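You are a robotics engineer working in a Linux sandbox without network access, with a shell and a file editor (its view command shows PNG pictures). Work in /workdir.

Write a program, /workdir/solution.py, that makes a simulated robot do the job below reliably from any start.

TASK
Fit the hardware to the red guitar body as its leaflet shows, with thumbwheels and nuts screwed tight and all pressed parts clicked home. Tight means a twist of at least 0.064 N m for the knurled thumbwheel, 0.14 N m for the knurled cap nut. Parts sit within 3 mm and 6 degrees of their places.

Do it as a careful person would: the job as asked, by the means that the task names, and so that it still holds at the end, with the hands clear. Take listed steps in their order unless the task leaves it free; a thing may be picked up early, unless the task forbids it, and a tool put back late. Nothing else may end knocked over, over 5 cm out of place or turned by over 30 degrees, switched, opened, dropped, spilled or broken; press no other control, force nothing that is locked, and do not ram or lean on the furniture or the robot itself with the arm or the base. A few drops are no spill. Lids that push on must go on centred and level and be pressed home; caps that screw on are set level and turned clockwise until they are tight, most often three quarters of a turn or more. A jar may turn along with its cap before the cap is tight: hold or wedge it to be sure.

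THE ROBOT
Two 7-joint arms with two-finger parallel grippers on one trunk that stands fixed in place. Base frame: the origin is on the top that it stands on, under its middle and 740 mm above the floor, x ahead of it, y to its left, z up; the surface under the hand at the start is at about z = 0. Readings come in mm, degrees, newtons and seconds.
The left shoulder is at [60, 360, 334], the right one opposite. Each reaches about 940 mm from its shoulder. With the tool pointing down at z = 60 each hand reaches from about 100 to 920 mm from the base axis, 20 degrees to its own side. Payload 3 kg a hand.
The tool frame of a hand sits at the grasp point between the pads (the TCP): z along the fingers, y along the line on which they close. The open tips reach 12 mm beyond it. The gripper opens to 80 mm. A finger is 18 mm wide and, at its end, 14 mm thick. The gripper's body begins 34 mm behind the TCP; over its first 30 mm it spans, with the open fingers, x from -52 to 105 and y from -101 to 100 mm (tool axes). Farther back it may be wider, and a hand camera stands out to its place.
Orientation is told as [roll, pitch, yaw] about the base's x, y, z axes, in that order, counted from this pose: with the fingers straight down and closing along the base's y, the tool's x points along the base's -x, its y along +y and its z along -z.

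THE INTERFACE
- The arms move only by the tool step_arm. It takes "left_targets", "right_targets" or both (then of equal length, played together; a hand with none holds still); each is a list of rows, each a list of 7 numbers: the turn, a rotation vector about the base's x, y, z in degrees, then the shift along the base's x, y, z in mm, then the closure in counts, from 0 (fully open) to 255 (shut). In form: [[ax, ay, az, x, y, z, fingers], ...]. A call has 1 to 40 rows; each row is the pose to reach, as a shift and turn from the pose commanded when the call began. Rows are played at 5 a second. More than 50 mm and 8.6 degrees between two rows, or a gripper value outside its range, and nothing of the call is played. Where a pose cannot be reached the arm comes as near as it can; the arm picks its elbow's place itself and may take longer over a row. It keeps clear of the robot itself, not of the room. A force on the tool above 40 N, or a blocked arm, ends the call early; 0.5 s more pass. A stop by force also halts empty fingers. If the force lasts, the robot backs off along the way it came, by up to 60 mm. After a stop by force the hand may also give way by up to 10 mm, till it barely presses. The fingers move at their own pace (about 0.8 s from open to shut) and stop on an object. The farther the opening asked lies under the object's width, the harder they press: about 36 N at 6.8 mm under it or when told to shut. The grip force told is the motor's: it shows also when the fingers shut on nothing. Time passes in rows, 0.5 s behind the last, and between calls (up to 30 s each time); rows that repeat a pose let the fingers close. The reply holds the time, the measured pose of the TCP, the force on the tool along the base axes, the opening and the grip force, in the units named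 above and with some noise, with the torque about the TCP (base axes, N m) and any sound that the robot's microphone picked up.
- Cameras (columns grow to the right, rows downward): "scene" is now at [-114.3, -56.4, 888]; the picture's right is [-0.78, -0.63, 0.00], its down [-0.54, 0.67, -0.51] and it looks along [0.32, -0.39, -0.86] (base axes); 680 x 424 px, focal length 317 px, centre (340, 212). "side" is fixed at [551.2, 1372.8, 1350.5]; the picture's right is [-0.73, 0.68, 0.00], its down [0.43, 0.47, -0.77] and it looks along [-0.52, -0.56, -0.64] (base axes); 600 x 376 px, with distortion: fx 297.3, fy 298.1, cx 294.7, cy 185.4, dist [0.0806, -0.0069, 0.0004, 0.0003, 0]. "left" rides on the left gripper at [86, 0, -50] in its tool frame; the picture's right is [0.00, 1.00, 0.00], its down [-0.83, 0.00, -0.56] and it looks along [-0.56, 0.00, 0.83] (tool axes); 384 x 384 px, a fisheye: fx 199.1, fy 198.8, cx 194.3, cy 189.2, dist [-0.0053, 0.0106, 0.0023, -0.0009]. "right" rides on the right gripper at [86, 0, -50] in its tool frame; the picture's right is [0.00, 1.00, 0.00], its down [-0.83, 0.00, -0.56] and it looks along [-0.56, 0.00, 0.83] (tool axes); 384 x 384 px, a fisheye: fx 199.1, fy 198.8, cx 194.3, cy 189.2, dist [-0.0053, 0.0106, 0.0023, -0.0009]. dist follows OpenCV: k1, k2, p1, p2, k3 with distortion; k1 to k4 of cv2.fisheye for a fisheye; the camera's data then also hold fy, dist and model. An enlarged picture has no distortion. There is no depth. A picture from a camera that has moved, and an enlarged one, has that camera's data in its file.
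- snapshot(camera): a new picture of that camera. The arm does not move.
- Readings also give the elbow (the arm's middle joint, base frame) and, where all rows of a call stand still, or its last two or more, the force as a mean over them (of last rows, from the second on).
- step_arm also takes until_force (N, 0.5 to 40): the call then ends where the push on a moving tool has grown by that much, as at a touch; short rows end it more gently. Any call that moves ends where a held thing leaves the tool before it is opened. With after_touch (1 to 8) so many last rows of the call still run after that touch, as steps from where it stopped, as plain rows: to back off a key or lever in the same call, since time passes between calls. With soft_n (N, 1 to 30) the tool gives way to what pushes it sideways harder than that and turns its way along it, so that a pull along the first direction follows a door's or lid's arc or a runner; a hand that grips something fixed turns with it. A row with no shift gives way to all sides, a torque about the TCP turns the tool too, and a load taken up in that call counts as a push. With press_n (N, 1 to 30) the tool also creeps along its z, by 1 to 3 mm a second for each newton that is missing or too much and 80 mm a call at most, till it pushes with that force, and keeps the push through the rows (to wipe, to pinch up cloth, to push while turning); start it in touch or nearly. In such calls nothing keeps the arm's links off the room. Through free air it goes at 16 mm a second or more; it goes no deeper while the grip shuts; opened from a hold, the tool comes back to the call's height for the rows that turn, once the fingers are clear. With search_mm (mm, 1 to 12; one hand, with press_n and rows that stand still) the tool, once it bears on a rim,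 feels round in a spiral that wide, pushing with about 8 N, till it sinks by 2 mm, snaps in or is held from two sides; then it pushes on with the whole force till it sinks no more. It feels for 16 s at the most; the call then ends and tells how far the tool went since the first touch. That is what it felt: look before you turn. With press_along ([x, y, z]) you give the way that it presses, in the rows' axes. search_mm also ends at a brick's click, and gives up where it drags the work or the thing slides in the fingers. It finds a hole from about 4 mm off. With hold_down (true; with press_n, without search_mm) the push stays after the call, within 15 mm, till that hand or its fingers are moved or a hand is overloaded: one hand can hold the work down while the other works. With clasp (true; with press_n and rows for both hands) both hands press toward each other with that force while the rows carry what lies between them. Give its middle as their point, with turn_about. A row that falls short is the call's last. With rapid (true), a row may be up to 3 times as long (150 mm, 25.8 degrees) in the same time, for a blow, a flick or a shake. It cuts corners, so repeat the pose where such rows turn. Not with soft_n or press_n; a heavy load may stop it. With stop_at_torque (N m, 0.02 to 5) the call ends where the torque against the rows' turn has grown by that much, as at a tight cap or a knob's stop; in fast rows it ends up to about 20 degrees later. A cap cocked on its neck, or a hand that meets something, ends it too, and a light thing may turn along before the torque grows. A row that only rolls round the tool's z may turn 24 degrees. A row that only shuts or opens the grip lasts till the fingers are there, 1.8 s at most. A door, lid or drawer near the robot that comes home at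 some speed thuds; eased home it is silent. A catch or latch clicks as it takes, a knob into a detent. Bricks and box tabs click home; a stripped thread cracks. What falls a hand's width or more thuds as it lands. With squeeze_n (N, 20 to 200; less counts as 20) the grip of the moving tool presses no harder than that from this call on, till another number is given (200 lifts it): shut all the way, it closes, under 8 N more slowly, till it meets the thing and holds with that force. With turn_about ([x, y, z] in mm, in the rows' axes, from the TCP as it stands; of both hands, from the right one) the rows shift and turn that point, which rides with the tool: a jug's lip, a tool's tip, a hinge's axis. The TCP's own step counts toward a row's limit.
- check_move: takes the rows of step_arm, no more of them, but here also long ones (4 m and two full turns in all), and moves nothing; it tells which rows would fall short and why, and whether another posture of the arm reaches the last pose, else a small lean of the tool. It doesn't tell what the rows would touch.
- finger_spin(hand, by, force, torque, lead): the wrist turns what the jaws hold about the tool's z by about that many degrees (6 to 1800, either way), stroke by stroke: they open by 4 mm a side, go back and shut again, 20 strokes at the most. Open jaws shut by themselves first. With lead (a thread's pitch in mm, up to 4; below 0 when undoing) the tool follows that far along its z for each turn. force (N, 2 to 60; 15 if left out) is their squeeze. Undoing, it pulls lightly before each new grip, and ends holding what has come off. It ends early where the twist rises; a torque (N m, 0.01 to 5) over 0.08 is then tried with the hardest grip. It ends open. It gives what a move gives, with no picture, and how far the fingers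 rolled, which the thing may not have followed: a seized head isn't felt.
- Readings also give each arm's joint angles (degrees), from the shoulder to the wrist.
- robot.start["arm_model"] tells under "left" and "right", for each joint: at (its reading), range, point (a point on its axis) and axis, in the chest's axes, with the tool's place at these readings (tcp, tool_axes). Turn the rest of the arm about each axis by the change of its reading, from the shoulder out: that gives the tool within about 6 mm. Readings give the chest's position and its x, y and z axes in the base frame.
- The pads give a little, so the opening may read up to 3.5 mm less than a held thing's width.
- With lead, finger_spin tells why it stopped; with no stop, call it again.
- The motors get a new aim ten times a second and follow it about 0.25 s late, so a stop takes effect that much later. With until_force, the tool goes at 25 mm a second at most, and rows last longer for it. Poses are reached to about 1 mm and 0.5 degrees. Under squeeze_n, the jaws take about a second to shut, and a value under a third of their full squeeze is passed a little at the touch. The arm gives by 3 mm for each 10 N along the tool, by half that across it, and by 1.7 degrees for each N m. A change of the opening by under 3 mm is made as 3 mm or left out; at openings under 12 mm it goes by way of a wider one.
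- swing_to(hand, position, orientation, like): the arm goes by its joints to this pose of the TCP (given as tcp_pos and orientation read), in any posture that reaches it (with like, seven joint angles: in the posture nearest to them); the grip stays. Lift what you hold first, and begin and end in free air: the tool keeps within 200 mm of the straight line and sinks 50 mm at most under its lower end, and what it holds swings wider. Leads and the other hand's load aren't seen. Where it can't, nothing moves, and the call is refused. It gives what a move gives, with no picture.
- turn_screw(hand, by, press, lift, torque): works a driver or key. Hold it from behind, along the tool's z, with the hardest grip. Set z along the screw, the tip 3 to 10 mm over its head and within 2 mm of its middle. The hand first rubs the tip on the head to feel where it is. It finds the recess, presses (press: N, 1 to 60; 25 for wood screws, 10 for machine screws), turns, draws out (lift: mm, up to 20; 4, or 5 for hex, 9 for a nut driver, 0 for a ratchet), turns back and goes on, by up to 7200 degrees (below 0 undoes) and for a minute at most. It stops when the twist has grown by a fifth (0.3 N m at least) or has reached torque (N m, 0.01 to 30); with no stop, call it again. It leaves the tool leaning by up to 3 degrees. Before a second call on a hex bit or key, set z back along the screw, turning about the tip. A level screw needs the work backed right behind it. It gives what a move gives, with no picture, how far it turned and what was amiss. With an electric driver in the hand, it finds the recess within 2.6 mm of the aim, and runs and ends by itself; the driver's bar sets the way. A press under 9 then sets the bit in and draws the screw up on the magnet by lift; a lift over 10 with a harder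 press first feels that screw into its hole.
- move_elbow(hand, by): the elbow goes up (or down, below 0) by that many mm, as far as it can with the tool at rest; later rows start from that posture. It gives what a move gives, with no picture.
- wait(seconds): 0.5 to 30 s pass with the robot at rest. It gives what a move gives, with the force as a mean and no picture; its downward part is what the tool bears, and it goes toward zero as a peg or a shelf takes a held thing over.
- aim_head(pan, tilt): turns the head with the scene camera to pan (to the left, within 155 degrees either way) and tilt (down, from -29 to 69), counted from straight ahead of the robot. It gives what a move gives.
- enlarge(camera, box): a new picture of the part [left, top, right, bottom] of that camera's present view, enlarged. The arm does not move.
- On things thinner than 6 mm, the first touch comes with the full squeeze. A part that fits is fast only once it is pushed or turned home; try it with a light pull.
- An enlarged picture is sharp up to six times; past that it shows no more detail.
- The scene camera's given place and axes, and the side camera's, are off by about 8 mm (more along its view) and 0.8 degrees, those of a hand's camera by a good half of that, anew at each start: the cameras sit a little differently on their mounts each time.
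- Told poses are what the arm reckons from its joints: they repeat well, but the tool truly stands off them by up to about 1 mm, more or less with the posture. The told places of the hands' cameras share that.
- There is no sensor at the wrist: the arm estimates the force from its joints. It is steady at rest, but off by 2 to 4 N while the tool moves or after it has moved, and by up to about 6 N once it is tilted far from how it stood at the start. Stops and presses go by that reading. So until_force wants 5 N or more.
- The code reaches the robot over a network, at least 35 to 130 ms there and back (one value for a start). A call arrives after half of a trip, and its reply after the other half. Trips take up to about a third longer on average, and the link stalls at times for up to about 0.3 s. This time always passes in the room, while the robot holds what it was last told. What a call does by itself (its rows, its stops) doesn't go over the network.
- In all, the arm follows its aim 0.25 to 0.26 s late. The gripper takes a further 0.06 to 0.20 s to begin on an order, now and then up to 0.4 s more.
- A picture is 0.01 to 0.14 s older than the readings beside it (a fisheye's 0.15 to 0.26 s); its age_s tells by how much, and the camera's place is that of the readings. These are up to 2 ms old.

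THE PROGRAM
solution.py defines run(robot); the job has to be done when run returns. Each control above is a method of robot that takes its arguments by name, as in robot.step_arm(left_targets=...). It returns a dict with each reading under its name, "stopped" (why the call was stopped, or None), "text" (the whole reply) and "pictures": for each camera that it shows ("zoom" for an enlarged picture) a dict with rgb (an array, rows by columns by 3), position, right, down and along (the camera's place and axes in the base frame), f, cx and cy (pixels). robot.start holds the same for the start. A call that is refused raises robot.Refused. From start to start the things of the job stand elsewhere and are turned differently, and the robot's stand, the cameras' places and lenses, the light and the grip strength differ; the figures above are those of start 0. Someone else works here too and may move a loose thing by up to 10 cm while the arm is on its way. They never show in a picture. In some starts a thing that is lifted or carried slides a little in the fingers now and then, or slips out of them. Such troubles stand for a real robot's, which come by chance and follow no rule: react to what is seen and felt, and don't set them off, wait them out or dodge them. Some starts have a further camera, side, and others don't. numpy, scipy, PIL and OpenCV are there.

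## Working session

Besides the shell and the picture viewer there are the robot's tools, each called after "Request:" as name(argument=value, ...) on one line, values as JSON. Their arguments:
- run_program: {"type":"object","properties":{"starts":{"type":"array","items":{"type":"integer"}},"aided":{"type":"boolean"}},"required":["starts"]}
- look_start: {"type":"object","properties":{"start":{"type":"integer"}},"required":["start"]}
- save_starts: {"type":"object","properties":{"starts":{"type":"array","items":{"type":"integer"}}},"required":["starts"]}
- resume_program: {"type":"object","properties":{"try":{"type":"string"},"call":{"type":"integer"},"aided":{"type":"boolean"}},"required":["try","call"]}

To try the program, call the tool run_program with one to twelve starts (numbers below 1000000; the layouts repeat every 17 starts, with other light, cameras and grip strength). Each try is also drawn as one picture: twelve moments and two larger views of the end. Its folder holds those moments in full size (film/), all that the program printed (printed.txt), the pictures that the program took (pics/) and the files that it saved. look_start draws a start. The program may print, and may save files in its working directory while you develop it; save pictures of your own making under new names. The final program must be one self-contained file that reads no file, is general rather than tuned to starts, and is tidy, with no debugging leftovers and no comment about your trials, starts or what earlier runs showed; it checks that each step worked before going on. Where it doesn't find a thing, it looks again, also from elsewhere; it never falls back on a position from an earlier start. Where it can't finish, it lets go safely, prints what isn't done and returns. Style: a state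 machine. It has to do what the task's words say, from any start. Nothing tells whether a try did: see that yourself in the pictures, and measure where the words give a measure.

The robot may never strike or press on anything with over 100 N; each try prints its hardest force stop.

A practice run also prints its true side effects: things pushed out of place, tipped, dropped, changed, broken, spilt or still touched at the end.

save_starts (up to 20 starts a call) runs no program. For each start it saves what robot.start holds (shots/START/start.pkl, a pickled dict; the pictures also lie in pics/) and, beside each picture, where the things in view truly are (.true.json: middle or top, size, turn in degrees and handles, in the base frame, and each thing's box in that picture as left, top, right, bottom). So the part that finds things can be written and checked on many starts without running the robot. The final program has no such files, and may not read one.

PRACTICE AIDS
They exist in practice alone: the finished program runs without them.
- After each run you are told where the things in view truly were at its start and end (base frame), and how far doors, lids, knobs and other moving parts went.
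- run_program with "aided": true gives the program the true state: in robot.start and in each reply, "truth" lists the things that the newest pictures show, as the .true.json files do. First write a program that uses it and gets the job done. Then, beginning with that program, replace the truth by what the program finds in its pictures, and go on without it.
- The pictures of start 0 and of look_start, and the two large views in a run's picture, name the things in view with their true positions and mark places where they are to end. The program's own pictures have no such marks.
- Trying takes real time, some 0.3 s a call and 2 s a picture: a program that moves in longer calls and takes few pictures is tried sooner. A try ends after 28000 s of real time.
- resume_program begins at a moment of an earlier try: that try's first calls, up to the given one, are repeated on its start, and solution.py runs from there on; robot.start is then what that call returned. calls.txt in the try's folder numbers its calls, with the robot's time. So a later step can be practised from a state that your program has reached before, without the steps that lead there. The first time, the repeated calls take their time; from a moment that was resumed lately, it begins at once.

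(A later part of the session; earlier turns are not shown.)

```bash
cd /workdir; cat src/60_grasp.py
```

```text
# ---------------------------------------------------------------------------------- choosing grasps

@dataclass
class Grasp:
    """A way to take a part, or with `push` a way to nudge it: the tool's pose in the part's frame, and its opening.

    A nudge meets the part's side or, as a `drag`, its crown. The arm and its posture are filled in once it is chosen.
    """
    grip: Grip
    tool: np.ndarray
    gap: float
    cost: float
    push: np.ndarray = None
    drag: bool = False
    arm: Arm = None
    posture: np.ndarray = None


def way_out(room, tools):
    """The tool's shift for each mm that it rises: straight up, but near an arm's foot also outward, along the pads."""
    offsets = tools[..., None, :2, 3] - room.arm_feet
    distances = np.linalg.norm(offsets, axis=-1, keepdims=True)
    outward = (offsets / distances * (distances < 270)).sum(-2)
    along = unit(tools[..., :2, 0])
    slope = np.maximum(0.35, dot(outward, tools[..., :2, 2]) / tools[..., 2, 2])
    sideways = (slope * dot(outward, along))[..., None] * along
    return np.concatenate([sideways, np.ones_like(sideways[..., :1])], -1)


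def backed(room, tools, height):
    """Tool poses, drawn back on their way out by a height."""
    tools = tools.copy()
    tools[..., :3, 3] += np.asarray(height)[..., None] * way_out(room, tools)
    return tools


def way_in(arm, tools):
    """The poses from the end of a journey down to the tool's pose."""
    return [backed(arm.room, tools, np.maximum(arm.hover - tools[..., 2, 3], 45)), backed(arm.room, tools, 35), tools]


def crowding(clearance):
    return np.where(clearance > 0.5, 8, 60) * np.maximum(0, 6 - clearance) ** 2


def bite(grip, tool):
    """How far into the pads a grip's faces reach, for a tool pose in the grip's frame."""
    x, _, z = ((grip.face - tool[:3, 3]) @ tool[:3, :3]).T
    return np.minimum(9 - np.abs(x), 12 - z).max()


def make_grasp(grip, turn, x, tips, skew=0.0, pitch=0.0, aside=0.0):
    """The grasp at a grip with the hand turned, shifted along the faces, skewed and pitched.

    A hand that stands `aside` opens wider, and draws the part to its middle as it shuts.
    """
    height = tips + 4 * np.cos(np.radians(pitch)) + 9 * abs(np.sin(np.radians(pitch)))
    tool = pose(x, 0, height, yaw=skew, pitch=pitch) @ pose(z=8) @ FINGERS_DOWN
    gap = np.clip((grip.width + 18 * abs(np.sin(np.radians(skew)))) / np.cos(np.radians(skew)) + 7, 14, 80)
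    aside = np.clip(aside, gap / 2 - 40, 40 - gap / 2)
    cost = 2 * abs(x) + 0.08 * pitch ** 2 + 0.25 * skew ** 2 + 3 * abs(aside) + 25 * max(0, 5.5 - bite(grip, tool)) ** 2.5
    return Grasp(grip, grip.frame @ pose(yaw=turn) @ tool @ pose(y=aside), gap + 2 * abs(aside), cost)


def end_grasps(kind):
    """The grasps at one end of a long part that let the other end stick out beyond the fingers."""
    grip = kind.grips[0]
    return [replace(make_grasp(grip, turn, grip.length / 2 - 5, 1, pitch=pitch), cost=5 * (52 - pitch))
            for pitch in (52, 48, 44, 38) for turn in (0, 180)]


RAKES = (TAILPIECE, BRIDGE)
FINGERTIP = box_skin(np.array((-9, 0, 12)), np.array((9, 14.5, 12)), 1.5)


def fingertips(opening):
    """Points on the fingertip that the opening's sign tells, or on both if the opening is small, and the fingers' gap."""
    if abs(opening) < 45:
        return FINGERTIP * (1, 2, 1) - (0, 14.5, 0), 0
    gap = min(abs(opening), 80)
    return (FINGERTIP + (0, gap / 2, 0)) * (1, np.sign(opening), 1), gap


def make_nudge(kind, tips, gap, drag, bearing, length, yaw, pitch, roll, x, y):
    """A stroke that moves a part with the points `tips` of the hand.

    A drag meets the part's crown at x, y; a push comes x across the part's middle, at the height y.
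    """
    tool, stroke = pose(yaw=yaw, pitch=pitch, roll=roll) @ FINGERS_DOWN, pose(yaw=bearing)
    tips = carry(tool, tips)
    shift = -np.r_[tips[tips[:, 2] < tips[:, 2].min() + 8, :2].mean(0), tips[:, 2].min()]
    if drag:
        shift += (x * (kind.crown.length / 2 + 8), y * (kind.crown.width / 2 + 8), 0)
        outside = np.maximum(kind.crown.distance(tips + shift) + 2, 0)
        nearest = np.argmin(100 * outside + tips[:, 2] + 0.01 * tips @ stroke[:3, 0])
        contact = tips[nearest] + shift
        shift[2] += kind.crown.top - contact[2]
        tipping = kind.body.distance(contact + 0.5 * kind.crown.top * stroke[:3, 0])
        cost = 60 + 150 * (not kind.symmetry) + 150 * outside[nearest] + 40 * max(0, tipping + 1) + 10 * contact[2]
    else:
        rim, normals = (points @ stroke[:2, :2] for points in kind.rim)
        back = np.flatnonzero(normals[:, 0] < -0.05)
        back = back[np.argsort(rim[back, 1])]
        shift += 12 * x * stroke[:3, 1] + (1.2 + abs(y) * (kind.body.top - 3.7)) * UP
        along, across, height = ((tips + shift) @ stroke[:3, :3]).T
        across = across + np.array([[-2.5], [0], [2.5]])
        ahead = (along - np.interp(across, rim[back, 1], rim[back, 0]) - 100 * np.maximum(height - kind.body.top + 2.2, 0)
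                 - 10 * np.maximum(np.abs(across) - 0.95 * rim[back[-1], 1], 0))
        met = across[range(3), ahead.argmax(1)]
        glance = np.maximum(np.abs(np.interp(met, rim[back, 1], normals[back, 1])), np.abs(met) / kind.radius).mean()
        length = min(length, 6 + 7 / (glance + 0.02)) + 3
        shift -= (max(ahead[1].max(), along.min()) + 3) * stroke[:3, 0]
        cost = 400 * glance ** 2 + 4 * height[ahead[1].argmax()] + 150 * max(0, height.min() - kind.body.top + 3)
    tool[:3, 3] = shift
    return Grasp(None, tool, gap, cost + 0.06 * (pitch ** 2 + roll ** 2), push=length * stroke[:3, 0], drag=drag)


def cheapest(arm, options, tries=60):
    """Of (cost, tool pose, item) options, the one that the arm does best: its whole cost, posture and item."""
    best, tried = (np.inf, None, None), []
    for cost, tool, item in sorted(options, key=lambda option: option[0]):
        if cost + 40 > best[0] or len(tried) > tries:
            break
        if any(np.abs(tool - other)[:3, :3].max() < 0.06 and apart(tool, other) < 5 for other in tried):
            continue
        posture, effort = arm.plan(*way_in(arm, tool))
        tried.append(tool)
        if cost + effort < best[0]:
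            best = cost + effort, posture, item
    return best


class Approach:
    """Finds the best way to get at a part among its surroundings."""

    def __init__(self, arms, room, part, random):
        self.arms, self.room, self.part, self.random = arms, room, part, random
        self.relief = Relief(room, part.pose[:3, 3], part)

    def best_of(self, arm, grasps, surcharge=0):
        options = [(grasp.cost, self.part.pose @ grasp.tool, grasp) for grasp in grasps if grasp.cost < 1200]
        cost, posture, grasp = cheapest(arm, options)
        return replace(grasp or Grasp(None, None, 0, 0), cost=cost + surcharge, arm=arm, posture=posture)

    def to_fit(self):
        """The best grasp for fitting the part; its cost is infinite if there is none."""
        return self.best_of(self.arms[0], self.square(self.arms[0]))

    def to_move(self):
        """The best grasp for getting the part to a better place."""
        best = self.to_fit()
        for surcharge, arm in zip((0, 100), self.arms):
            if best.cost > surcharge + 150:
                best = min(best, self.best_of(arm, self.slanted(arm), surcharge), key=lambda grasp: grasp.cost)
        return best

    def to_nudge(self, best):
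        """The best stroke of the fingertips, unless the grasp `best` is better."""
        for surcharge, arm in zip((300, 400), self.arms):
            if best.cost > surcharge + 150:
                nudges = [nudge for drag in {False, bool(self.part.kind.crown)} for nudge in self.nudges(arm, fingertips, drag)]
                best = min(best, self.best_of(arm, nudges, surcharge), key=lambda grasp: grasp.cost)
        return best

    def to_wield(self):
        """The best grasp for using the part as a rake."""
        return self.best_of(self.arms[0], self.weigh(self.arms[0], end_grasps(self.part.kind), self.part))

    def to_rake(self, rake, held):
        """The best stroke with the far end of a held part."""
        skin = carry(held, rake.kind.skin(1.5, 7))
        end = skin[skin[:, 2] > skin[:, 2].max() - 22]
        return self.best_of(self.arms[0], self.nudges(self.arms[0], lambda _: (end, rake.kind.body.width), False))

    def is_within_grasp(self):
        """Whether the right hand, once it is empty, will get round the part with ease."""
        arm = copy.copy(self.arms[0])
        arm.load, arm.hover = arm.load[:0], Arm.HOVER
        return self.best_of(arm, self.slanted(arm)).cost < 280

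    def elbow_room(self, tool, gap):
        """The shortest shift that frees the held part and the fingers from what they touch, or lie under."""
        rim = carry(self.part.pose, at_height(self.part.kind.body.outline()[0], self.part.kind.body.top))
        shifts = ground_grid((0, 0), 8, 2, 0).reshape(-1, 3)
        free = np.minimum(self.relief.distance(rim + shifts[:, None]).min(1),
                          self.relief.clearance(np.array([pose(*shift) for shift in shifts]) @ tool, gap))
        return shifts[np.argmax(np.minimum(free, 2) - 0.2 * np.linalg.norm(shifts, axis=1))]

    def hardship(self, arm, tools, gaps, part):
        """What tool poses cost for passing things narrowly, for being out of reach and for having been tried in vain."""
        hover, near, _ = way_in(arm, tools)
        clearance = self.relief.clearance(tools, gaps, part, arm.load)
        slanted = (np.linalg.norm(near[:, :2, 3] - tools[:, :2, 3], axis=1) > 1) & (clearance > 0)
        if slanted.any():
            passing = self.relief.clearance((tools + 0.7 * (near - tools))[slanted], gaps[slanted], load=arm.load)
            clearance[slanted] = np.minimum(clearance[slanted], passing)
        cost = crowding(clearance) + crowding(np.minimum(arm.kinematics.reach(tools), arm.kinematics.reach(hover)) + 3)
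        for place, tried in self.room.tried:
            if apart(place, self.part.pose) < 4:
                cost += 200 * np.exp(-np.square(tools - tried)[:, :3, :3].sum((1, 2)) / 0.1)
        return cost

    def weigh(self, arm, grasps, part):
        """Adds to each grasp's cost what its surroundings make it cost, also by hiding the part from the camera."""
        tools = part.pose @ np.array([grasp.tool for grasp in grasps])
        gaps, widths = np.array([(grasp.gap, grasp.grip.width) for grasp in grasps]).T
        top = carry(part.pose, part.kind.body.top * UP)
        eyes = (backed(self.room, tools, 40) @ CAMERA)[:, None, :3, 3]
        blind = self.relief.distance(top + np.arange(10, 90, 8)[:, None] * unit(eyes - top)).min(1) < 0
        costs = self.hardship(arm, tools, gaps, part) + crowding(self.relief.finger_clearance(tools, widths) + 4)
        for grasp, cost in zip(grasps, costs + 70 * blind):
            grasp.cost += cost
        return grasps

    def square(self, arm):
        """The grasps that serve to fit the part."""
        kind, lowest = self.part.kind, 0.9 - self.part.pose[2, 3]
        grasps = [replace(make_grasp(grip, turn, x, max(grip.tips, lowest)), cost=2 * abs(x))
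                  for grip in kind.grips if grip.tips is not None
                  for turn in range(0, 360, 180 if kind.symmetry else 10) for x in {0, grip.near, -grip.near}]
        return self.weigh(arm, grasps, self.part)

    def breed(self, first, spread, make, brood=250):
        """Draws values about the first ones, then again and again about the best; keeps one for each way of the hand."""
        means, best = first, {}
        for narrowing in (1, *np.geomspace(0.5, 0.02, 11)):
            values = means + narrowing * spread * self.random.normal(size=means.shape)
            for row, grasp in zip(values, make(values)):
                way = tuple(np.round(grasp.tool[:2, :3] * (0, 3, 6)).ravel())
                if way not in best or grasp.cost < best[way][0].cost:
                    best[way] = grasp, row
            ranked = sorted(best.values(), key=lambda entry: entry[0].cost)
            means = np.resize([row for _, row in ranked[:int(8 + 60 * narrowing)]], (brood, len(spread)))
        return [grasp for grasp, _ in ranked]

    def slanted(self, arm):
        """Grasps for a tight place."""
        kind = self.part.kind

        def make(index, turn, x, rise, skew, pitch, aside):
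            grip = kind.grips[int(index)]
            tips = grip.foot + 1 + np.clip(rise, 0, 1) * (grip.top - grip.foot - 3)
            skew = np.clip(skew, -40, 40) * min(1, grip.length / grip.width)
            return make_grasp(grip, turn, x * (grip.length + 14), tips, skew, np.clip(pitch, -56, 56),
                              aside - np.clip(aside, -10, 10))

        first = np.array([(k % len(kind.grips), 180 * self.random.integers(2), 0, 0.3, 0, 0, 0) for k in range(1000)])
        spread = np.array([0, 120 * (not kind.symmetry), 0.3, 0.4, 18, 25, 20])
        return self.breed(first, spread, lambda values: self.weigh(arm, [make(*row) for row in values], self.part))

    @cached_property
    def way_to_go(self):
        """A plan that tells how far the part has to slide from each cell till it lies in the open."""
        centre, room = self.part.pose[:3, 3], self.room
        grid = ground_grid(centre, 300, 3, centre[2] + 1)
        free = Relief(room, centre, self.part, cell=1).distance(grid, floor=False) - self.part.kind.body.width / 2
        in_the_open = (free > 35) & (room.distance(grid + 60 * UP) > 90) & (room.from_feet(grid) > 130)
        step = np.float32(np.where(free > -3, 3 + np.clip(6 - free, 0, 6), 300))
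        far = np.float32(~in_the_open) * 1e4
        for _ in range(140):
            straight, diagonal = (cv2.erode(far, cv2.getStructuringElement(shape, (3, 3)))
                                  for shape in (cv2.MORPH_CROSS, cv2.MORPH_RECT))
            far = np.minimum(far, np.minimum(straight + step, diagonal + 1.41 * step))
        return far

    def nudges(self, arm, tips, drag):
        """Strokes along a free way that bring the part nearer to the open. `tips` gives what makes them, for an opening."""
        part, kind = self.part, self.part.kind
        rim = carry(part.pose, at_height(kind.body.outline(4)[0], 2))
        touching = min(self.relief.distance(rim).min(), 2)

        def make(values):
            values = np.clip(values, (-90, -np.inf, 6, -np.inf, -45, -30, -1.2, -1), (90, np.inf, 90, np.inf, 45, 30, 1.2, 1))
            nudges = [make_nudge(kind, *tips(row[0]), drag, *row[1:]) for row in values]
            tools, gaps = part.pose @ np.array([nudge.tool for nudge in nudges]), np.array([nudge.gap for nudge in nudges])
            strokes = np.array([nudge.push for nudge in nudges]) @ part.pose[:3, :3].T
            slides = strokes - 3 * unit(strokes) * (not drag)
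            gains = self.way_to_go[100, 100] - pick(self.way_to_go, 100 + slides[:, 1::-1] / 3)[:, 0]
            free = self.relief.distance(rim + slides[:, None] * np.linspace(0.1, 1, 7)[:, None, None, None]).min((0, 2))
            costs = (np.array([nudge.cost for nudge in nudges]) + 3000 / np.maximum(gains, 2) + 10 * np.maximum(0, 2 - gains)
                     + 100 * np.maximum(0, touching - 0.7 - free))
            worst = self.hardship(arm, tools, gaps, part)
            for share in (1, 0.5, 0.25, 0.75):
                hopeful = costs + worst < 2500
                if hopeful.any():
                    moved = tools[hopeful]
                    moved[:, :3, 3] += share * strokes[hopeful]
                    worst[hopeful] = np.maximum(worst[hopeful], self.hardship(arm, moved, gaps[hopeful], None))
            for nudge, cost in zip(nudges, costs + worst):
                nudge.cost = cost
            return nudges

        return self.breed(np.tile((0, 0, 25, 0, 0, 0, 0, 0), (3000, 1)), np.array([60, 120, 25, 120, 18, 9, 0.5, 0.5]), make, 500)


def choose_spot(arm, fitting_arm, room, part, held, gap):
    """A roomy place on the mat to set a part down: the posture above it and the part's pose there."""
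    centre = carry(room.guitar, np.array([0.0, 60, -GUITAR_TOP]))
    relief, kind = Relief(room, centre, part, cell=2), part.kind
    spots = ground_grid(centre, (330, 420), 15, 1).reshape(-1, 3)
    room_around = np.minimum(relief.distance(spots, floor=False), room.distance(spots + 150 * UP) - 40) - kind.radius
    reach, own_reach = (np.linalg.norm(spots[:, :2] - one.foot, axis=1) for one in (fitting_arm, arm))
    costs = (3 * np.maximum(0, 75 - room_around) + 3 * np.maximum(0, np.abs(reach - 520) - 190)
             + 0.08 * np.linalg.norm(spots - part.pose[:3, 3], axis=1))
    costs += 3 * np.maximum(0, 110 - spots[:, 0]) + 3 * np.maximum(0, 200 - room.from_feet(spots))
    costs[(room_around < 12) | (np.abs(own_reach - 520) > 240)] = np.inf
    square = make_grasp(kind.grips[0], 0, 0, max(kind.grips[0].tips, 1)).tool
    options, taken = [], []
    for k in np.argsort(costs)[:400]:
        if np.isfinite(costs[k]) and len(taken) < 14 and all(np.linalg.norm(spots[k] - spot) > 55 for spot in taken):
            taken.append(spots[k])
            poses = pose(*spots[k, :2]) @ offsets(yaw=range(0, 360, 30))
            clearance = np.minimum(relief.clearance(poses @ inverse(held), gap),
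                                   relief.clearance(poses @ square, gap))
            cost = costs[k] + crowding(clearance - 4)
            if kind is TAILPIECE:
                wielding = np.array([poses @ grasp.tool for grasp in end_grasps(kind)[:2]])
                cost += np.min([crowding(np.minimum(relief.clearance(tools, gap), fitting_arm.kinematics.reach(tools)) - 4)
                                for tools in wielding], 0).clip(0, 200)
            options += [option for option, free in zip(zip(cost, poses @ inverse(held), poses), clearance) if free > 1]
    return cheapest(arm, options)[1:]
```

```bash
cd /workdir; cat src/20_shape.py src/25_parts.py
```

```text
# ---------------------------------------------------------------------------------- shapes

@dataclass
class Block:
    """An upright prism over a rectangle with rounded corners. With foot == top it is a flat outline."""
    x: float
    y: float
    length: float
    width: float
    corner: float
    foot: float
    top: float

    def outline(self, spacing=2.0):
        """Points round the block and their outward normals."""
        a, b, r = self.length / 2 - self.corner, self.width / 2 - self.corner, self.corner
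        points, normals = [], []
        for quarter in range(4):
            turn = pose(yaw=90 * quarter)[:2, :2]
            count = max(0, int(2 * b / spacing))
            side = np.c_[np.full(count, a + r), (2 * (np.arange(count) + 0.5) / max(count, 1) - 1) * b]
            steps = max(3, int(np.pi * r / 2 / spacing)) if r else 0
            angle = (np.arange(steps) + 0.5) * np.pi / 2 / max(steps, 1)
            arc = np.c_[np.cos(angle), np.sin(angle)]
            points.append(np.r_[side, arc * r + (a, b)] @ turn.T)
            normals.append(np.r_[np.tile((1, 0), (count, 1)), arc] @ turn.T)
            a, b = b, a
        return np.vstack(points) + (self.x, self.y), np.vstack(normals)

    def distance(self, points):
        """Distance from the outline, seen from above; below zero inside it."""
        dx = np.abs(points[..., 0] - self.x) - (self.length / 2 - self.corner)
        dy = np.abs(points[..., 1] - self.y) - (self.width / 2 - self.corner)
        return np.hypot(np.maximum(dx, 0), np.maximum(dy, 0)) + np.minimum(np.maximum(dx, dy), 0) - self.corner

    def tangent_points(self, eye):
        """Where the block's upright sides turn away from an eye."""
        rim, _ = self.outline(0.4)
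        middle = np.array([self.x, self.y]) - eye[:2]
        if self.distance(eye) < 20:
            return []
        sideways = unit(rim - eye[:2]) @ (middle[::-1] * (-1, 1))
        return rim[[sideways.argmin(), sideways.argmax()]]

    def holds(self, points):
        return (self.distance(points) < -0.2) & (points[..., 2] > self.foot) & (points[..., 2] < self.top - 0.2)


@dataclass
class Plate(Block):
    """A block with a free outline, given counterclockwise."""
    corners: tuple = ()

    def outline(self, spacing=2.0):
        points, normals = [], []
        for a, b in zip(self.corners, np.roll(self.corners, -1, 0)):
            count = max(1, round(np.linalg.norm(b - a) / spacing))
            points.append(a + (np.arange(count)[:, None] + 0.5) / count * (b - a))
            normals.append(np.tile(unit(b - a)[::-1] * (1, -1), (count, 1)))
        return np.vstack(points), np.vstack(normals)


def disc(x, y, diameter, foot, top=None):
    return Block(x, y, diameter, diameter, diameter / 2, foot, foot if top is None else top)


def patch(x, y, length, width, z):
    return Block(x, y, length, width, 0, z, z)


def at_height(points, z):
    return np.c_[points, np.full(len(points), float(z))]


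def box_skin(low, high, spacing):
    """Points on the faces of a box."""
    axes = [np.linspace(a, b, int(np.ceil((b - a) / spacing)) + 1) for a, b in zip(low, high)]
    points = np.stack(np.meshgrid(*axes), -1).reshape(-1, 3)
    return points[((points == low) | (points == high)).any(1)]


def hand_boxes(gap):
    """The gripper's body, its camera and, last, its fingers, as boxes in the tool frame."""
    boxes = [((-14, -93, -40), (14, 93, -34)), ((-20, -102, -160), (20, 102, -40)), ((-32, -45, -115), (32, 45, -75)),
             ((-52, -18, -90), (-20, 18, -45)), ((20, -14, -100), (105, 14, -58)), ((72, -14, -85), (95, 14, -48.7))]
    for half_width, inner, outer, back, front in ((9, 0, 14.5, -6, 12), (9, 8, 20, -14, -6), (10, 10, 27, -34, -14)):
        boxes.append(((-half_width, gap / 2 + inner, back), (half_width, gap / 2 + outer, front)))
        boxes.append(((-half_width, -gap / 2 - outer, back), (half_width, -gap / 2 - inner, front)))
    return np.array(boxes, float)


@cache
def hand_skin():
    """Points on one shut finger, and on those faces of the hand and the wrist that may meet something."""
    boxes = hand_boxes(0)
    body = [box_skin(np.maximum(low, (-200, -200, high[2] - 25)), high, 13) for low, high in boxes[:-6]]
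    wrist = [at_height(disc(0, 0, 100, 0).outline(15)[0], z) for z in (-110, -160, -210)]
    return np.vstack([box_skin(low, high, 6.1) for low, high in boxes[-6::2]]), np.vstack(body + wrist)


@dataclass
class Shape:
    """A rigid thing: solid blocks, and marks (holes, dots) on them. Its origin lies under its middle."""
    blocks: list
    marks: list = field(default_factory=list)

    def __post_init__(self):
        self.outlines = [(block, *block.outline(max(1.0, min(block.length, block.width, 30) / 12)))
                         for block in self.blocks + self.marks]

    def hides(self, points, eye):
        rays = points[:, None] + np.geomspace(0.6, 90, 30)[:, None] * unit(eye - points)[:, None]
        return np.any([block.holds(rays).any(1) for block in self.blocks] or [np.zeros(len(points))], 0)

    def edges(self, eye):
        """Points and tangents of the edges that an eye sees, all in the shape's own frame."""
        points, tangents = [], []
        for block, rim, normals in self.outlines:
            along = at_height(normals[:, ::-1] * (-1, 1), 0)
            points.append(at_height(rim, block.top))
            tangents.append(along)
            if block.top > block.foot:
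                facing = dot(eye[:2] - rim, normals) > 0
                points.append(at_height(rim[facing], block.foot))
                tangents.append(along[facing])
                if block.corner > 3 and block.top - block.foot > 3:
                    for spot in block.tangent_points(eye):
                        points.append(np.array([(*spot, z) for z in np.arange(block.foot + 1, block.top - 0.9, 1.2)]))
                        tangents.append(np.tile(UP, (len(points[-1]), 1)))
        points, tangents = np.vstack(points), np.vstack(tangents)
        hidden = self.hides(points, eye)
        return points[~hidden], tangents[~hidden]


@dataclass
class Assembly:
    """Shapes that stand on a common floor, and screens that may hide them, each with its pose."""
    members: list
    screens: list

    def edges(self, eye):
        found = [(T, *shape.edges(carry(inverse(T), eye))) for shape, T in self.members]
        points = np.vstack([carry(T, points) for T, points, _ in found])
        tangents = np.vstack([tangents @ T[:3, :3].T for T, _, tangents in found])
        shown = points[:, 2] > -0.1
        for shape, T in self.members + self.screens:
            shown[shown] = ~shape.hides(carry(inverse(T), points[shown]), carry(inverse(T), eye))
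        return points[shown], tangents[shown]


# ---------------------------------------------------------------------------------- the kit

# The guitar's frame lies on its top, in the middle of the bridge pickup's cavity, with y toward the neck.
GUITAR_TOP = 50.0
GUITAR_OUTLINE = np.array([
    (-122, -150), (-94, -163), (-52, -174), (-8, -179), (48, -176), (106, -156), (120, -145), (141, -120), (151, -88),
    (150, -56), (138, -20), (111, 24), (105, 49), (105, 77), (117, 112), (122, 140), (123, 164), (112, 198), (99, 219), (83, 226),
    (67, 221), (59, 202), (56, 176), (44, 164), (36, 178), (28, 184), (-28, 184), (-36, 176), (-43, 152), (-52, 147),
    (-60, 150), (-76, 171), (-88, 180), (-100, 178), (-114, 162), (-121, 130), (-111, 62), (-112, 36), (-120, 10),
    (-144, -34), (-152, -74), (-145, -115)], float)
GUITAR_CAVITIES = [patch(0, 0, 71.4, 39.4, 0), patch(0, 88, 71.4, 39.4, 0), patch(-78, 78, 27.9, 49.9, 0),
                   patch(-92, -66, 26.9, 141.6, 0), disc(88, 147, 17.4, 0), disc(-42, -142.8, 14.3, 0)]
GUITAR_FIXTURES = Shape(
    [block for x in (-1, 1) for block in (disc(37 * x, -44, 11, 0, 3.2), disc(37 * x, -44, 4, 3.2, 21),
                                          disc(41 * x, -90, 6, 0, 23.3), disc(41 * x, 0, 3, 0, 5.6),
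                                          disc(41 * x, 88, 3, 0, 5.6), disc(-92, -66 + 78.5 * x, 3, 0, 3.5))]
    + [block for x, y in ((-65.7, 120), (-64.9, 39)) for block in (disc(x, y, 13, 0, 5), disc(x, y, 3.5, 5, 10))]
    + [disc(x, y, 20.5, -50, -21.5) for x, y in ((-122, 54), (117, 63), (0, -195), (0, 198))])
GUARD_OUTLINE = (
    (51.3, 17.9), (48.9, 22.1), (45.3, 25.1), (41.2, 26.9), (34.9, 27.8), (26.5, 27.1), (3.5, 23.5), (-22.1, 21.9),
    (-29.3, 20.8), (-35.7, 18.7), (-40.9, 15.2), (-44.5, 10.9), (-47.3, 6.2), (-49.8, 0.6), (-51.9, -6.2),
    (-53.4, -12.8), (-53.3, -17.5), (-51.6, -21.1), (-47.9, -23.6), (-40.4, -25.3), (-30, -25.9), (3.7, -25.3),
    (33.2, -27.7), (42, -27.2), (47.8, -25.2), (52.2, -20.1), (54.3, -12.8), (54.7, -5.1), (54.4, 3.2), (53, 12.7))
POTS = (-57, -19, 19, 57)
SADDLES = np.arange(-2.5, 3)


@dataclass
class Grip:
    """Two faces of a part that the pads can take, `width` apart; on a round part their `length` is 0.

    To fit the part, the fingertips go to the height `tips`, up to `near` mm from the faces' middle.
    A grip without that height serves only to move the part.
    """
    width: float
    length: float
    foot: float
    top: float
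    tips: float = None
    near: float = 0.0
    frame: np.ndarray = field(default_factory=pose)

    @cached_property
    def face(self):
        """Points midway between the two faces."""
        return np.array([(x, 0, z) for x in np.linspace(-0.5, 0.5, 1 + int(self.length / 3)) * self.length
                         for z in np.linspace(self.foot, self.top, 5)])


# Colours as they differ from the mat's, on the scale of View.tones: lightness, red over green, green over blue.
STEEL, BLACK, GOLD, CREAM = (0.5, 0.21, -0.05), (-0.4, 0.16, -0.08), (0.1, 0.38, 0.56), (0.5, 0.23, 0.02)
WHITE, NAVY, ORANGE, GLARE = (0.7, 0.2, -0.12), (-0.2, 0.02, -0.28), (-0.1, 0.63, 0.84), (0.6, 0.15, 0.1)


@dataclass(eq=False)
class Kind:
    """A kind of part. It looks the same after each turn by `symmetry` degrees; 0 stands for a round part.

    It is laid out at the height `rest`. A fingertip can drag it by its `crown`.
    """
    name: str
    colour: tuple
    shape: Shape
    symmetry: int
    grips: list
    rest: float = 0.0
    crown: Block = None

    def turns(self, step=10):
        return range(0, 360, self.symmetry or step)

    @property
    def height(self):
        return max(block.top for block in self.shape.blocks + self.shape.marks)

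    @property
    def body(self):
        return max(self.shape.blocks, key=lambda block: block.length * block.width)

    @cached_property
    def probes(self):
        """Points on the part that have its colour."""
        rim, normals = self.body.outline()
        return at_height(rim - min(2.2, self.body.width / 12) * normals, self.body.top)

    @cached_property
    def rim(self):
        return self.body.outline(1)

    @property
    def radius(self):
        return self.body.length / 2

    def skin(self, spacing, levels=2):
        """Points round the part's body, at several heights."""
        return np.vstack([at_height(self.body.outline(spacing)[0], z) for z in np.linspace(0, self.height, levels)])

    def distance(self, points):
        """Room to the side of the part or, counted threefold, above it."""
        return np.maximum(self.body.distance(points), 3 * (points[..., 2] - self.height))


def holes(spacing, diameter, z, y=0.0):
    return [disc(side * spacing / 2, y, diameter, z) for side in (-1, 1)]


def pickup(name, colour):
    poles = [disc(x, y, 4.6, 20.6) for x in (-25, 25) for y in (-9, 9)]
    return Kind(name, colour, Shape([Block(0, 0, 70, 38, 2, 0, 19.6)], poles), 180,
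                [Grip(38, 66, 0, 19.6, 13.5, 10), Grip(70, 34, 0, 19.6, frame=pose(yaw=90))], crown=patch(0, 0, 68, 36, 19.6))


TAILPIECE = Kind("tailpiece", GOLD, Shape([Block(0, 0, 102, 19.2, 9.6, 0, 13)], holes(82, 6.5, 13)), 180,
                 [Grip(19, 82, 0, 13, 2, 12)], crown=patch(0, 0, 94, 17, 13))
THUMBWHEEL = Kind("thumbwheel", STEEL, Shape([disc(0, 0, 21, 0, 7)], [disc(0, 0, 5.4, 7)]), 0, [Grip(21, 0, 0, 7, 1.5)])
BRIDGE = Kind("bridge", STEEL, Shape(
    [Block(0, 0, 88.4, 15.2, 7.6, 0, 11)] + [Block(10.4 * k, -0.7 * k, 8.5, 4, 0, 14.4, 14.5) for k in SADDLES],
    holes(74, 4.7, 11) + [patch(10.4 * k, 0, 9.2, 11.5, 11) for k in SADDLES]), 180,
    [Grip(15, 73, 0, 11, 2, 9)], crown=patch(0, 0, 82, 13, 11))
CAP_NUT = Kind("cap nut", GOLD, Shape([disc(0, 0, 17.4, 0, 13.4)]), 0, [Grip(17.5, 0, 0, 13, 3)])
BATTERY = Kind("battery", NAVY, Shape([Block(-1.75, 0, 45, 26, 2, 0, 16.6)], [patch(13.35, 0, 10.8, 22.6, 17)]), 360,
               [Grip(26.5, 42, 0, 17, 11, 6), Grip(48.5, 25, 0, 17, frame=pose(yaw=90))], crown=patch(-2, 0, 43, 24, 17))
BLACK_PICKUP, GOLD_PICKUP = pickup("black pickup", BLACK), pickup("gold pickup", GOLD)
PICKGUARD = Kind("pickguard", WHITE,
                 Shape([Plate(0, 0, 106, 50, 15, 0, 3, np.array(GUARD_OUTLINE))], holes(81, 4.3, 3, -13)), 360,
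                 [Grip(48, 6, -3, 3, -2.5, frame=pose(-16, -1.7, yaw=2))], rest=14)
RING = Kind("pickup ring", CREAM,
            Shape([Block(0, 0, 92, 48, 3, 0, 7)], holes(82, 3.7, 7) + [patch(0, 0, 71.5, 39.4, 7)]), 180,
            [Grip(4.3, 20, 0, 7, 3, frame=pose(y=side * 21.85)) for side in (1, -1)], rest=14)
SWITCH = Kind("toggle switch", CREAM,
              Shape([disc(0, 0, 16, 0, 14), disc(0, 0, 32, 14, 16), disc(0, 0, 15, 16, 25), disc(0, 0, 4, 25, 36)]), 0,
              [Grip(15.5, 0, 16, 25, 17), Grip(4, 0, 25, 36)])
JACK = Kind("output jack", GOLD,
            Shape([disc(0, 0, 13, 0, 14), disc(0, 0, 30, 14, 16), disc(0, 0, 15.7, 16, 25.2)], [disc(0, 0, 5.6, 25.2)]), 0,
            [Grip(16, 0, 16, 25.2, 17)])
PANEL = Kind("control panel", STEEL, Shape(
    [Block(0, 0, 170.6, 34.4, 17.2, 12, 14.2)] + [block for x in POTS for block in (
        disc(x, 0, 23, 0, 12), disc(x, 0, 11.5, 14.2, 16.7), disc(x, 0, 5.3, 16.7, 29.5))], holes(157, 3.4, 14.2)), 180,
    [Grip(43.3, 0, 16.7, 29.5, 17.5, frame=pose(yaw=90)), Grip(34, 90, 4, 14.2)])
SWITCH_CAP = Kind("switch cap", ORANGE, Shape([disc(0, 0, 10.7, 0, 12.5)], [disc(0, 0, 5, 18)]), 0,
                  [Grip(10.7, 0, 0, 12.5, 4)], rest=22)
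KNOB = Kind("knob", BLACK, Shape([disc(0, 0, 19.6, 0, 14)], [disc(0, 0, 12.2, 18.2)]), 0, [Grip(20, 0, 0, 15, 4)],
            crown=disc(0, 0, 12.2, 18.2))


@dataclass(eq=False)
class Part:
    """A part that has been seen, with its pose in the base frame. It is `sighted` once it was seen from close above."""
    kind: Kind
    pose: np.ndarray
    score: float = 0.0
    sighted: bool = False
    fitted: bool = False
    tries: int = 0


@dataclass(eq=False)
class Seat:
    """A part's place in the guitar's frame, and how the part goes in.

    Counted from the seated height, the part meets its posts or its hole at `entry` and first rests at `catch`.
    It is screwed down to `torque`, or it snaps home under the fingertips at `press`: their x, y, yaw and opening.
    """
    step: int
    kind: Kind
    pose: np.ndarray
    entry: float
    catch: float = 0.0
    torque: float = 0.0
    press: tuple = None
    done: bool = False


def leaflet():
    """The seats in the order of the leaflet's steps."""
    middle = (0, 0, 0, 0)
    return [Seat(2, TAILPIECE, pose(0, -90), 23.3),
            *(Seat(2, THUMBWHEEL, pose(x, -44, 3.2), 17.8, 3.3, torque=0.09) for x in (37, -37)),
            Seat(3, BRIDGE, pose(0, -44, 10.2), 10.8),
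            *(Seat(3, CAP_NUT, pose(x, -90, 13), 10.3, 6.4, torque=0.19) for x in (41, -41)),
            Seat(4, BATTERY, pose(-78, 78, -15.6, yaw=-90), 15.6, 5.3),
            Seat(4, BLACK_PICKUP, pose(0, 0, -11), 11),
            Seat(4, GOLD_PICKUP, pose(0, 88, -11), 11),
            Seat(5, PICKGUARD, pose(-78.3, 79.4, 5, yaw=90.55), 5, 1.8, press=(0, -13, 90, 74)),
            Seat(5, RING, pose(0, 0), 8.6, 5.8, press=(0, 0, 90, 74)),
            Seat(5, RING, pose(0, 88), 8.6, 5.8, press=(0, 0, 90, 74)),
            Seat(6, SWITCH, pose(88, 147, -14), 14, 1.5, press=middle),
            Seat(6, JACK, pose(-42, -142.8, -14), 14, 1.5, press=middle),
            Seat(6, PANEL, pose(-92, -66, -12, yaw=90), 12, 1.2, press=(0, 0, 90, 30)),
            Seat(7, SWITCH_CAP, pose(88, 147, 11), 12, 2, press=middle),
            *(Seat(7, KNOB, pose(-92, -66 + y, 4.7), 12.8, 1.6, press=middle) for y in POTS)]
```

```bash
cd /workdir; cat src/30_room.py src/45_search.py; cat dev/harness.py
```

```text
# ---------------------------------------------------------------------------------- the room

class Room:
    """The workstation round the guitar: its walls, its two leaflets and all that lies on the bench."""

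    BENCH_EDGE = -55
    WALL_AHEAD, WALL_RIGHT = 369, -454                     # in the guitar's frame
    LEAFLETS = ((165.5, -189, 233, 56.5, 345), (79, 499, 1050, 0, 320))   # front, from y, to y, foot, top

    def __init__(self):
        self.guitar = None
        self.parts = []
        self.clutter = []
        self.arm_feet = []
        self.tried = []          # where a part lay, and the tool pose that was tried on it there

    @property
    def loose(self):
        return [part for part in self.parts if not part.fitted]

    @property
    def guitar_outline(self):
        return carry(self.guitar, at_height(GUITAR_OUTLINE, 0))

    def distance(self, points, graze=0.0):
        """Distance from the walls, the leaflets on their stands and the robot's camera mast.

        The leaflets' card needs less of a margin than the rest, by `graze`.
        """
        d = np.hypot(points[..., 0] + 15, points[..., 1]) - 65
        if self.guitar is None:
            return d
        x, y, z = np.moveaxis(carry(inverse(self.guitar), points) + (0, 0, GUITAR_TOP), -1, 0)
        d = np.minimum(d, np.minimum(self.WALL_AHEAD - x, y - self.WALL_RIGHT))
        for front, first, last, foot, top in self.LEAFLETS:
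            before, beside = (front - x) * 0.866 + (z - foot) * 0.5, np.maximum(first - y, y - last)
            sheet = np.maximum(np.maximum(before, np.maximum(foot - z, z - top)), beside + np.clip(-before - 12, 0, 60))
            stand = np.maximum(np.maximum(front - x - 0.5, beside - 9.5), 3 * (z - foot))
            d = np.minimum(d, np.minimum(sheet + graze, stand))
        return d

    def from_feet(self, points):
        """Distance from the space round the arms' feet that the robot keeps its hands out of."""
        x, y = (points[..., axis, None] - np.array(self.arm_feet)[:, axis] for axis in (0, 1))
        return np.maximum(np.hypot(x, y) - 104.5, x - 100.5).min(-1)

    def is_free(self, grid, floor, foot_radius=75):
        """Which cells of a plan lie where a part can stand at that height: on the guitar's top, or off it."""
        outline = self.guitar_outline[:, 1::-1] - grid[0, 0, 1::-1]
        cell = grid[1, 0, 0] - grid[0, 0, 0]
        guitar = cv2.fillPoly(np.zeros(grid.shape[:2], np.uint8), [np.round(outline / cell).astype(np.int32)], 1)
        free = (guitar == (floor >= GUITAR_TOP)) & (self.distance(grid) > 0) & (grid[..., 0] > self.BENCH_EDGE)
        for x, y in self.arm_feet:
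            free &= np.hypot(grid[..., 0] - x, grid[..., 1] - y) > foot_radius
        for peg in GUITAR_FIXTURES.blocks[-4:]:
            free &= peg.distance(carry(inverse(self.guitar), grid)) > 3
        return free

    def solids(self, without=None):
        """The corner points of every known solid on the bench."""
        yield self.guitar_outline
        yield from self.clutter
        for shape, T in [(GUITAR_FIXTURES, self.guitar)] + [(p.kind.shape, p.pose) for p in self.parts if p is not without]:
            for block, rim, _ in shape.outlines:
                yield carry(T, at_height(rim, block.top))


class Relief:
    """The heights round a place on the bench, and how far a hand keeps from them."""

    SIZE = 660

    def __init__(self, room, centre, without=None, cell=0.6):
        self.room, self.cell, self.corner = room, cell, centre[:2] - self.SIZE * cell / 2
        heights = np.zeros((self.SIZE, self.SIZE), np.float32)
        for solid in sorted(room.solids(without), key=lambda solid: solid[:, 2].max()):
            cv2.fillPoly(heights, [np.round((solid[:, 1::-1] - self.corner[::-1]) / self.cell).astype(np.int32)],
                         np.ceil(2 * solid[:, 2].max() - 0.1) / 2)
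        self.levels = []
        for level in np.unique(heights[heights > 0]):
            solid = (heights >= level).astype(np.uint8)
            outside, inside = (cv2.distanceTransform(mask, cv2.DIST_L2, 5) for mask in (1 - solid, solid))
            self.levels.append((level, ((outside - inside) * self.cell).ravel()))

    def distance(self, points, floor=True):
        """Room to the side; room above counts threefold, since heights are known better."""
        cells = np.clip(np.round((points[..., :2] - self.corner) / self.cell).astype(int), 0, self.SIZE - 1)
        cells = cells[..., 0] * self.SIZE + cells[..., 1]
        d = np.minimum(self.room.distance(points, graze=4), 8 * points[..., 2] - 3 if floor else np.inf)
        d = np.minimum(d, self.room.from_feet(points) + 20)
        for level, sideways in self.levels:
            d = np.minimum(d, np.maximum(sideways[cells], 3 * (points[..., 2] - level)))
        return d

    def finger_clearance(self, tools, gaps):
        """How far the fingers keep from everything, for each of a stack of tool poses and their openings."""
        finger = hand_skin()[0] + np.multiply.outer(gaps, (0, 0.5, 0))[..., None, :]
        return np.minimum(*(self.distance(carry(tools, finger * (1, side, 1))).min(1) for side in (1, -1)))

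    def clearance(self, tools, gaps, part=None, load=()):
        """The same for the whole hand and its load. Of a part that it is to take, only the fingers may come near."""
        body = carry(tools, hand_skin()[1])
        free = np.minimum(self.distance(body), 4 * self.room.from_feet(body))
        if part:
            free = np.minimum(free, part.kind.distance(carry(inverse(part.pose), body)))
        if len(load):
            free = np.c_[free, self.distance(carry(tools, load)) - 1]
        return np.minimum(free.min(1), self.finger_clearance(tools, gaps))


# ---------------------------------------------------------------------------------- finding parts

# Plain shapes match more easily by chance; glare dulls the edges of the gold pickup.
LEAST_SCORE = {TAILPIECE: 0.7, THUMBWHEEL: 0.7, CAP_NUT: 0.62, PICKGUARD: 0.8, RING: 0.65, GOLD_PICKUP: 0.37}


def colour_miss(tints, colour):
    """How far tints are from a colour; 1 is as far as the light usually takes it. Glare bleaches gold."""
    miss = np.linalg.norm((tints - np.float32(colour)) / np.float32((0.45, 0.1, 0.15)), axis=-1)
    return np.minimum(miss, 1.2 + 0.4 * colour_miss(tints, GLARE)) if colour is GOLD else miss


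def draw_plan(views, grid):
    """The bench from above, in two channels of edges and three of tints. Steep views count most."""
    total, cell = np.zeros((*grid.shape[:2], 6), np.float32), grid[1, 0, 0] - grid[0, 0, 0]
    for view in views:
        cells = 8 * np.argwhere(view.shows(grid[::8, ::8]))
        if len(cells):
            window = tuple(slice(max(low - 8, 0), high + 9) for low, high in zip(cells.min(0), cells.max(0)))
            pixels, blur = view.project(grid[window]), max(0.1, 0.5 * cell * view.f / view.eye[2] - 0.6)
            share = pick(cv2.erode(view.open, np.ones((3, 3))), pixels) * unit(view.eye - grid[window])[..., 2:] ** 8
            edges = edge_field(pick(cv2.GaussianBlur(view.tones, (0, 0), blur), pixels), 1.5)
            total[window] += share * np.dstack([edges, pick(view.tints, pixels), np.ones_like(share)])
    return total[..., :5] / (total[..., 5:] + 0.01)


@cache
def stencils(kind, cell):
    """For each turn of a part, the directions of its main edges and the places of its colour in a plan."""
    points, tangents = kind.shape.edges(np.array([0, 0, 1e4]))
    level = np.abs(points[:, 2] - kind.body.top - 1.5) < 3
    half, made = int(kind.radius * 1.2 / cell) + 3, []
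    for yaw in np.arange(0, kind.symmetry or 1, 70 * cell / kind.radius):
        edge, inner = (np.round(carry(pose(yaw=yaw), spots) / cell).astype(int) + half
                       for spots in (points[level], kind.probes))
        x, y, _ = carry(pose(yaw=yaw), tangents[level]).T
        stencil = np.zeros((2 * half + 1, 2 * half + 1, 3), np.float32)
        np.add.at(stencil[..., :2], (edge[:, 0], edge[:, 1]), np.c_[x * x - y * y, -2 * x * y] / len(x))
        np.add.at(stencil[..., 2], (inner[:, 0], inner[:, 1]), 0.5 / len(inner))
        made.append((yaw, stencil))
    return made


def likely_poses(kind, cell, grid, plan, free, count):
    """The poses, seen from above, at which a plan suits a part best."""
    layers = np.dstack([plan[..., :2], np.exp(-colour_miss(plan[..., 2:], kind.colour) ** 2 / 4)])
    layers = cv2.copyMakeBorder(layers, *[len(stencils(kind, cell)[0][1]) // 2] * 4, cv2.BORDER_CONSTANT)
    best, yaws = np.zeros(free.shape, np.float32), np.zeros(free.shape)
    for yaw, stencil in stencils(kind, cell):
        match = cv2.matchTemplate(layers, stencil, cv2.TM_CCORR) * free
        yaws[match > best], best = yaw, np.maximum(match, best)
    peaks = np.argwhere((best > 0.25) & (best == cv2.dilate(best, np.ones((9, 9)))))
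    peaks = sorted(map(tuple, peaks), key=lambda peak: -best[peak])[:count]
    return [pose(*grid[peak][:2], yaw=yaws[peak]) for peak in peaks]


def colour_penalty(views, kind, T):
    """What a part's score loses if it has the wrong colour in every view."""
    misses = []
    for view in views:
        spots = carry(T, kind.probes[~kind.shape.hides(kind.probes, carry(inverse(T), view.eye))])
        if len(spots) > 4 and view.shows(spots).sum() > 4:
            misses.append(colour_miss(np.median(view.sample(view.tints, spots)[view.shows(spots)], 0), kind.colour))
    return 0.2 * max(0, min(misses, default=9) - 0.9) ** 2


def examine(views, kind, T):
    """Refines a part's pose on the views that show it best, and scores it."""
    worth = [view.shows(carry(T, kind.probes)).mean() * unit(view.eye - T[:3, 3])[2] for view in views]
    views = [views[k] for k in np.argsort(worth)[:-4:-1] if worth[k] > 0.35]
    if colour_penalty(views, kind, T) > 1.5:
        return Part(kind, T)
    steps, floor, stereo = np.arange(-3, 3.1), T[2, 3], len(views) > 1
    perches = np.array([0, THUMBWHEEL.height] if kind in (SWITCH, JACK) and stereo else [0])   # a flange can hide a wheel
    turns = steps[::2] * 30 / kind.radius if kind.symmetry else [0]
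    T = best_pose(views, kind.shape, T @ offsets(x=steps, y=steps, z=perches, yaw=turns))
    T = fit_shape(views, kind.shape, T, T, (1.5, 1.5, 0.5 * stereo, 0, 0, 2 * bool(kind.symmetry)), (1.5, 1.5))
    score = np.sort([agreement(view, kind.shape, T) for view in views])[-2:].mean() - colour_penalty(views, kind, T)
    T[2, 3] = min(floor + perches, key=lambda z: abs(z - T[2, 3]))
    return Part(kind, T, score)


def find_parts(views, room, centre, half, wanted, floors=()):
    """Sightings in a rectangle of the bench, where such parts are laid out or else at the heights `floors`."""
    bench_views = [view.without(room.guitar_outline) for view in views]
    plans, found = {}, []
    for kind, count in wanted.items():
        for floor in floors or [kind.rest]:
            showing = views if floor >= GUITAR_TOP else bench_views
            cell = 1.5 if not kind.symmetry else 2 if kind.body.width < 20 else 3
            z = 4 * round((floor + kind.body.top + 1) / 4)
            if (cell, z) not in plans:
                grid = ground_grid(centre, half, cell, z)
                plans[cell, z] = grid, draw_plan(showing, grid), room.is_free(grid, floor)
            found += [examine(showing, kind, raised(T, floor))
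                      for T in likely_poses(kind, cell, *plans[cell, z], 2 * count + 2)]
    return [part for part in found if part.score > LEAST_SCORE.get(part.kind, 0.45)]


def overlap(a, b):
    """Whether two sightings claim the same spot."""
    def inside(a, b):
        return (b.kind.body.distance(carry(inverse(b.pose) @ a.pose, a.kind.probes)) < 0).mean()
    return max(inside(a, b), inside(b, a)) > 0.15


def sift(sightings, wanted, known):
    """The surest sightings that can all be true beside the known parts."""
    parts = []
    for part in sorted(sightings, key=lambda part: -part.score):
        if (sum(other.kind is part.kind for other in parts) < wanted[part.kind]
                and not any(overlap(part, other) for other in parts + known)):
            parts.append(part)
    return parts


def find_clutter(views, room, centre, half):
    """The outlines of what else stands on the bench. A stand ends just under the parts that rest on it."""
    grid = ground_grid(centre, half, 1.5, 12)
    tints = cv2.GaussianBlur(draw_plan([view.without(room.guitar_outline) for view in views], grid)[..., 2:], (0, 0), 1.5)
    free = room.is_free(grid, 0, foot_radius=150) & (room.distance(grid + 60 * UP) > 45) & (grid[..., 0] > 0)
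    for part in room.parts:
        if not part.kind.rest:
            free &= part.kind.body.distance(carry(inverse(part.pose), grid)) > 4
    free = cv2.erode(free.astype(np.uint8), np.ones((7, 7)))
    things = cv2.morphologyEx(free * ((tints[..., 1] > 0.14) | (tints[..., 2] < -0.2)), cv2.MORPH_OPEN, np.ones((13, 13)))
    outlines = []
    for contour in cv2.findContours(things, cv2.RETR_EXTERNAL, cv2.CHAIN_APPROX_SIMPLE)[0]:
        columns, rows = cv2.convexHull(contour)[:, 0].T
        outline = grid[rows, columns, :2]
        rests = [part.kind.rest - 4.5 for part in room.parts
                 if cv2.pointPolygonTest(np.float32(outline), tuple(part.pose[:2, 3]), False) > 0]
        outlines.append(at_height(outline, min(rests, default=30)))
    return outlines
# runs the job with logging
import sys,traceback,time,os,re,pickle
sys.path.insert(0,'/workdir/dev')
os.environ.setdefault('OMP_NUM_THREADS','1')
import sol
from sol import *
from tap import Tap
from pfit import draw
cv2.setNumThreads(1)
np.set_printoptions(suppress=True,linewidth=200,precision=2)
N=int(re.search(r'start(\d+)',os.getcwd()).group(1)) if 'start' in os.getcwd() else -1
def vec(T): return np.r_[T[:3,3],Rotation.from_matrix(T[:3,:3]).as_rotvec(degrees=True)]
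class Stop(Exception): pass
def main(robot,stop_at=None,keep=False,prepare=None,seats=99,limit=9000):
    so=sys.stdout; sys.stdout=open('log.txt','w',buffering=1); t0=time.time(); tap=Tap(robot,keep); job=Job(tap); cur=['']
    fit0=sol.fit_shape
    def fit(views,shape,start,frame,spread,*a):
        T=fit0(views,shape,start,frame,spread,*a)
        if cur[0] not in('SURVEY','SEEK','SIGHT'):
            who=sys._getframe(1).f_code.co_name; v=views[-1]
            print('      #%d %s d'%(tap.n,who),vec(inverse(frame)@T@inverse(start)@frame),'%.2f'%agreement(v,shape,T))
            cv2.imwrite('o%04d_%s.jpg'%(tap.n,who),draw(v,shape,T))
        return T
    sol.fit_shape=fit
    stroke0=job.stroke
    def stroke(part,g,above):
        if job.stuck: print('  [%d %.0fs cpu%.0f] STROKE %s%s c%d tilt%d'%(tap.n,tap.last['clock'],time.process_time(),part.pose[:2,3].round(),(part.pose[:3,:3]@g.push)[:2].round(),g.cost,180-lean(g.tool)))
        stroke0(part,g,above)
    job.stroke=stroke
    for st in State:
        if st.name=='DONE': continue
        def wrap(st=st,f=getattr(job,st.name.lower())):
            cur[0]=tap.tag=st.name
            if st.name==stop_at or st.name=='CHOOSE' and (sum(s.done for s in job.seats)>=seats or tap.last['clock']>limit): raise Stop
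            tap.f.write('== %s\n'%st.name); x=''
            if st.name=='LOCATE': g=job.grasp; x='%s at %s %s c%d %s tilt%d q%s'%(job.part.kind.name,job.part.pose[:3,3].round(),g.arm.side,g.cost,'wield' if job.stuck else 'square' if not job.chores else 'relay' if g.push is None else '%s%s'%('drag' if g.drag else 'push',(job.part.pose[:3,:3]@g.push).round()),180-lean(g.tool),g.posture.round())
            if st.name in('SIGHT','SEEK','PLAN'): x='%s %s'%(job.part.kind.name,job.part.pose[:3,3].round(1))
            if st.name in('SNAP','SCREW','RELEASE') and job.held is not None: x='h%.1f snapped=%s'%(job.height(),job.arm.snapped)
            print('  [%d %.0fs cpu%.0f] %s %s'%(tap.n,tap.last['clock'],time.process_time(),st.name,x))
            if st.name in('CHOOSE','SURVEY','SEEK','SIGHT'):
                try: pickle.dump(dict(room=job.room,seats=job.seats,errors=[a.error for a in job.arms],cal=[a.calibrated for a in job.arms],side=job.arm.side,surveys=job.surveys,chores=job.chores,part=job.part,strikes=job.strikes,state=st.name),open('s%04d.pkl'%tap.n,'wb'))
                except Exception as e: print('no pickle',e)
            r=f()
            if st.name=='SURVEY': print('   stock:',' '.join('%s(%d,%d,%d)%.2f%s'%(p.kind.name.split()[-1][:5],*p.pose[:3,3].round(),p.score,'*'*(p in job.chores)) for p in job.room.loose))
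            if st.name in('SEEK','SIGHT') and r.name=='CHOOSE': print('   stock: found',job.part.pose[:3,3].round(1),'%.0f'%heading(job.part.pose))
            return r
        setattr(job,st.name.lower(),wrap)
    try:
        if prepare: prepare(job)
        job.run()
    except Stop: pass
    except Exception: traceback.print_exc(file=sys.stdout)
    if keep: tap.save(G=job.room.guitar,error=job.arms[0].error)
    sys.stdout=so
    print('done %d/20, setbacks %d, %.0f s, real %.0f, cpu %.0f'%(sum(s.done for s in job.seats),open('log.txt').read().count('] RECOVER'),tap.last['clock'],time.time()-t0,time.process_time()))
```

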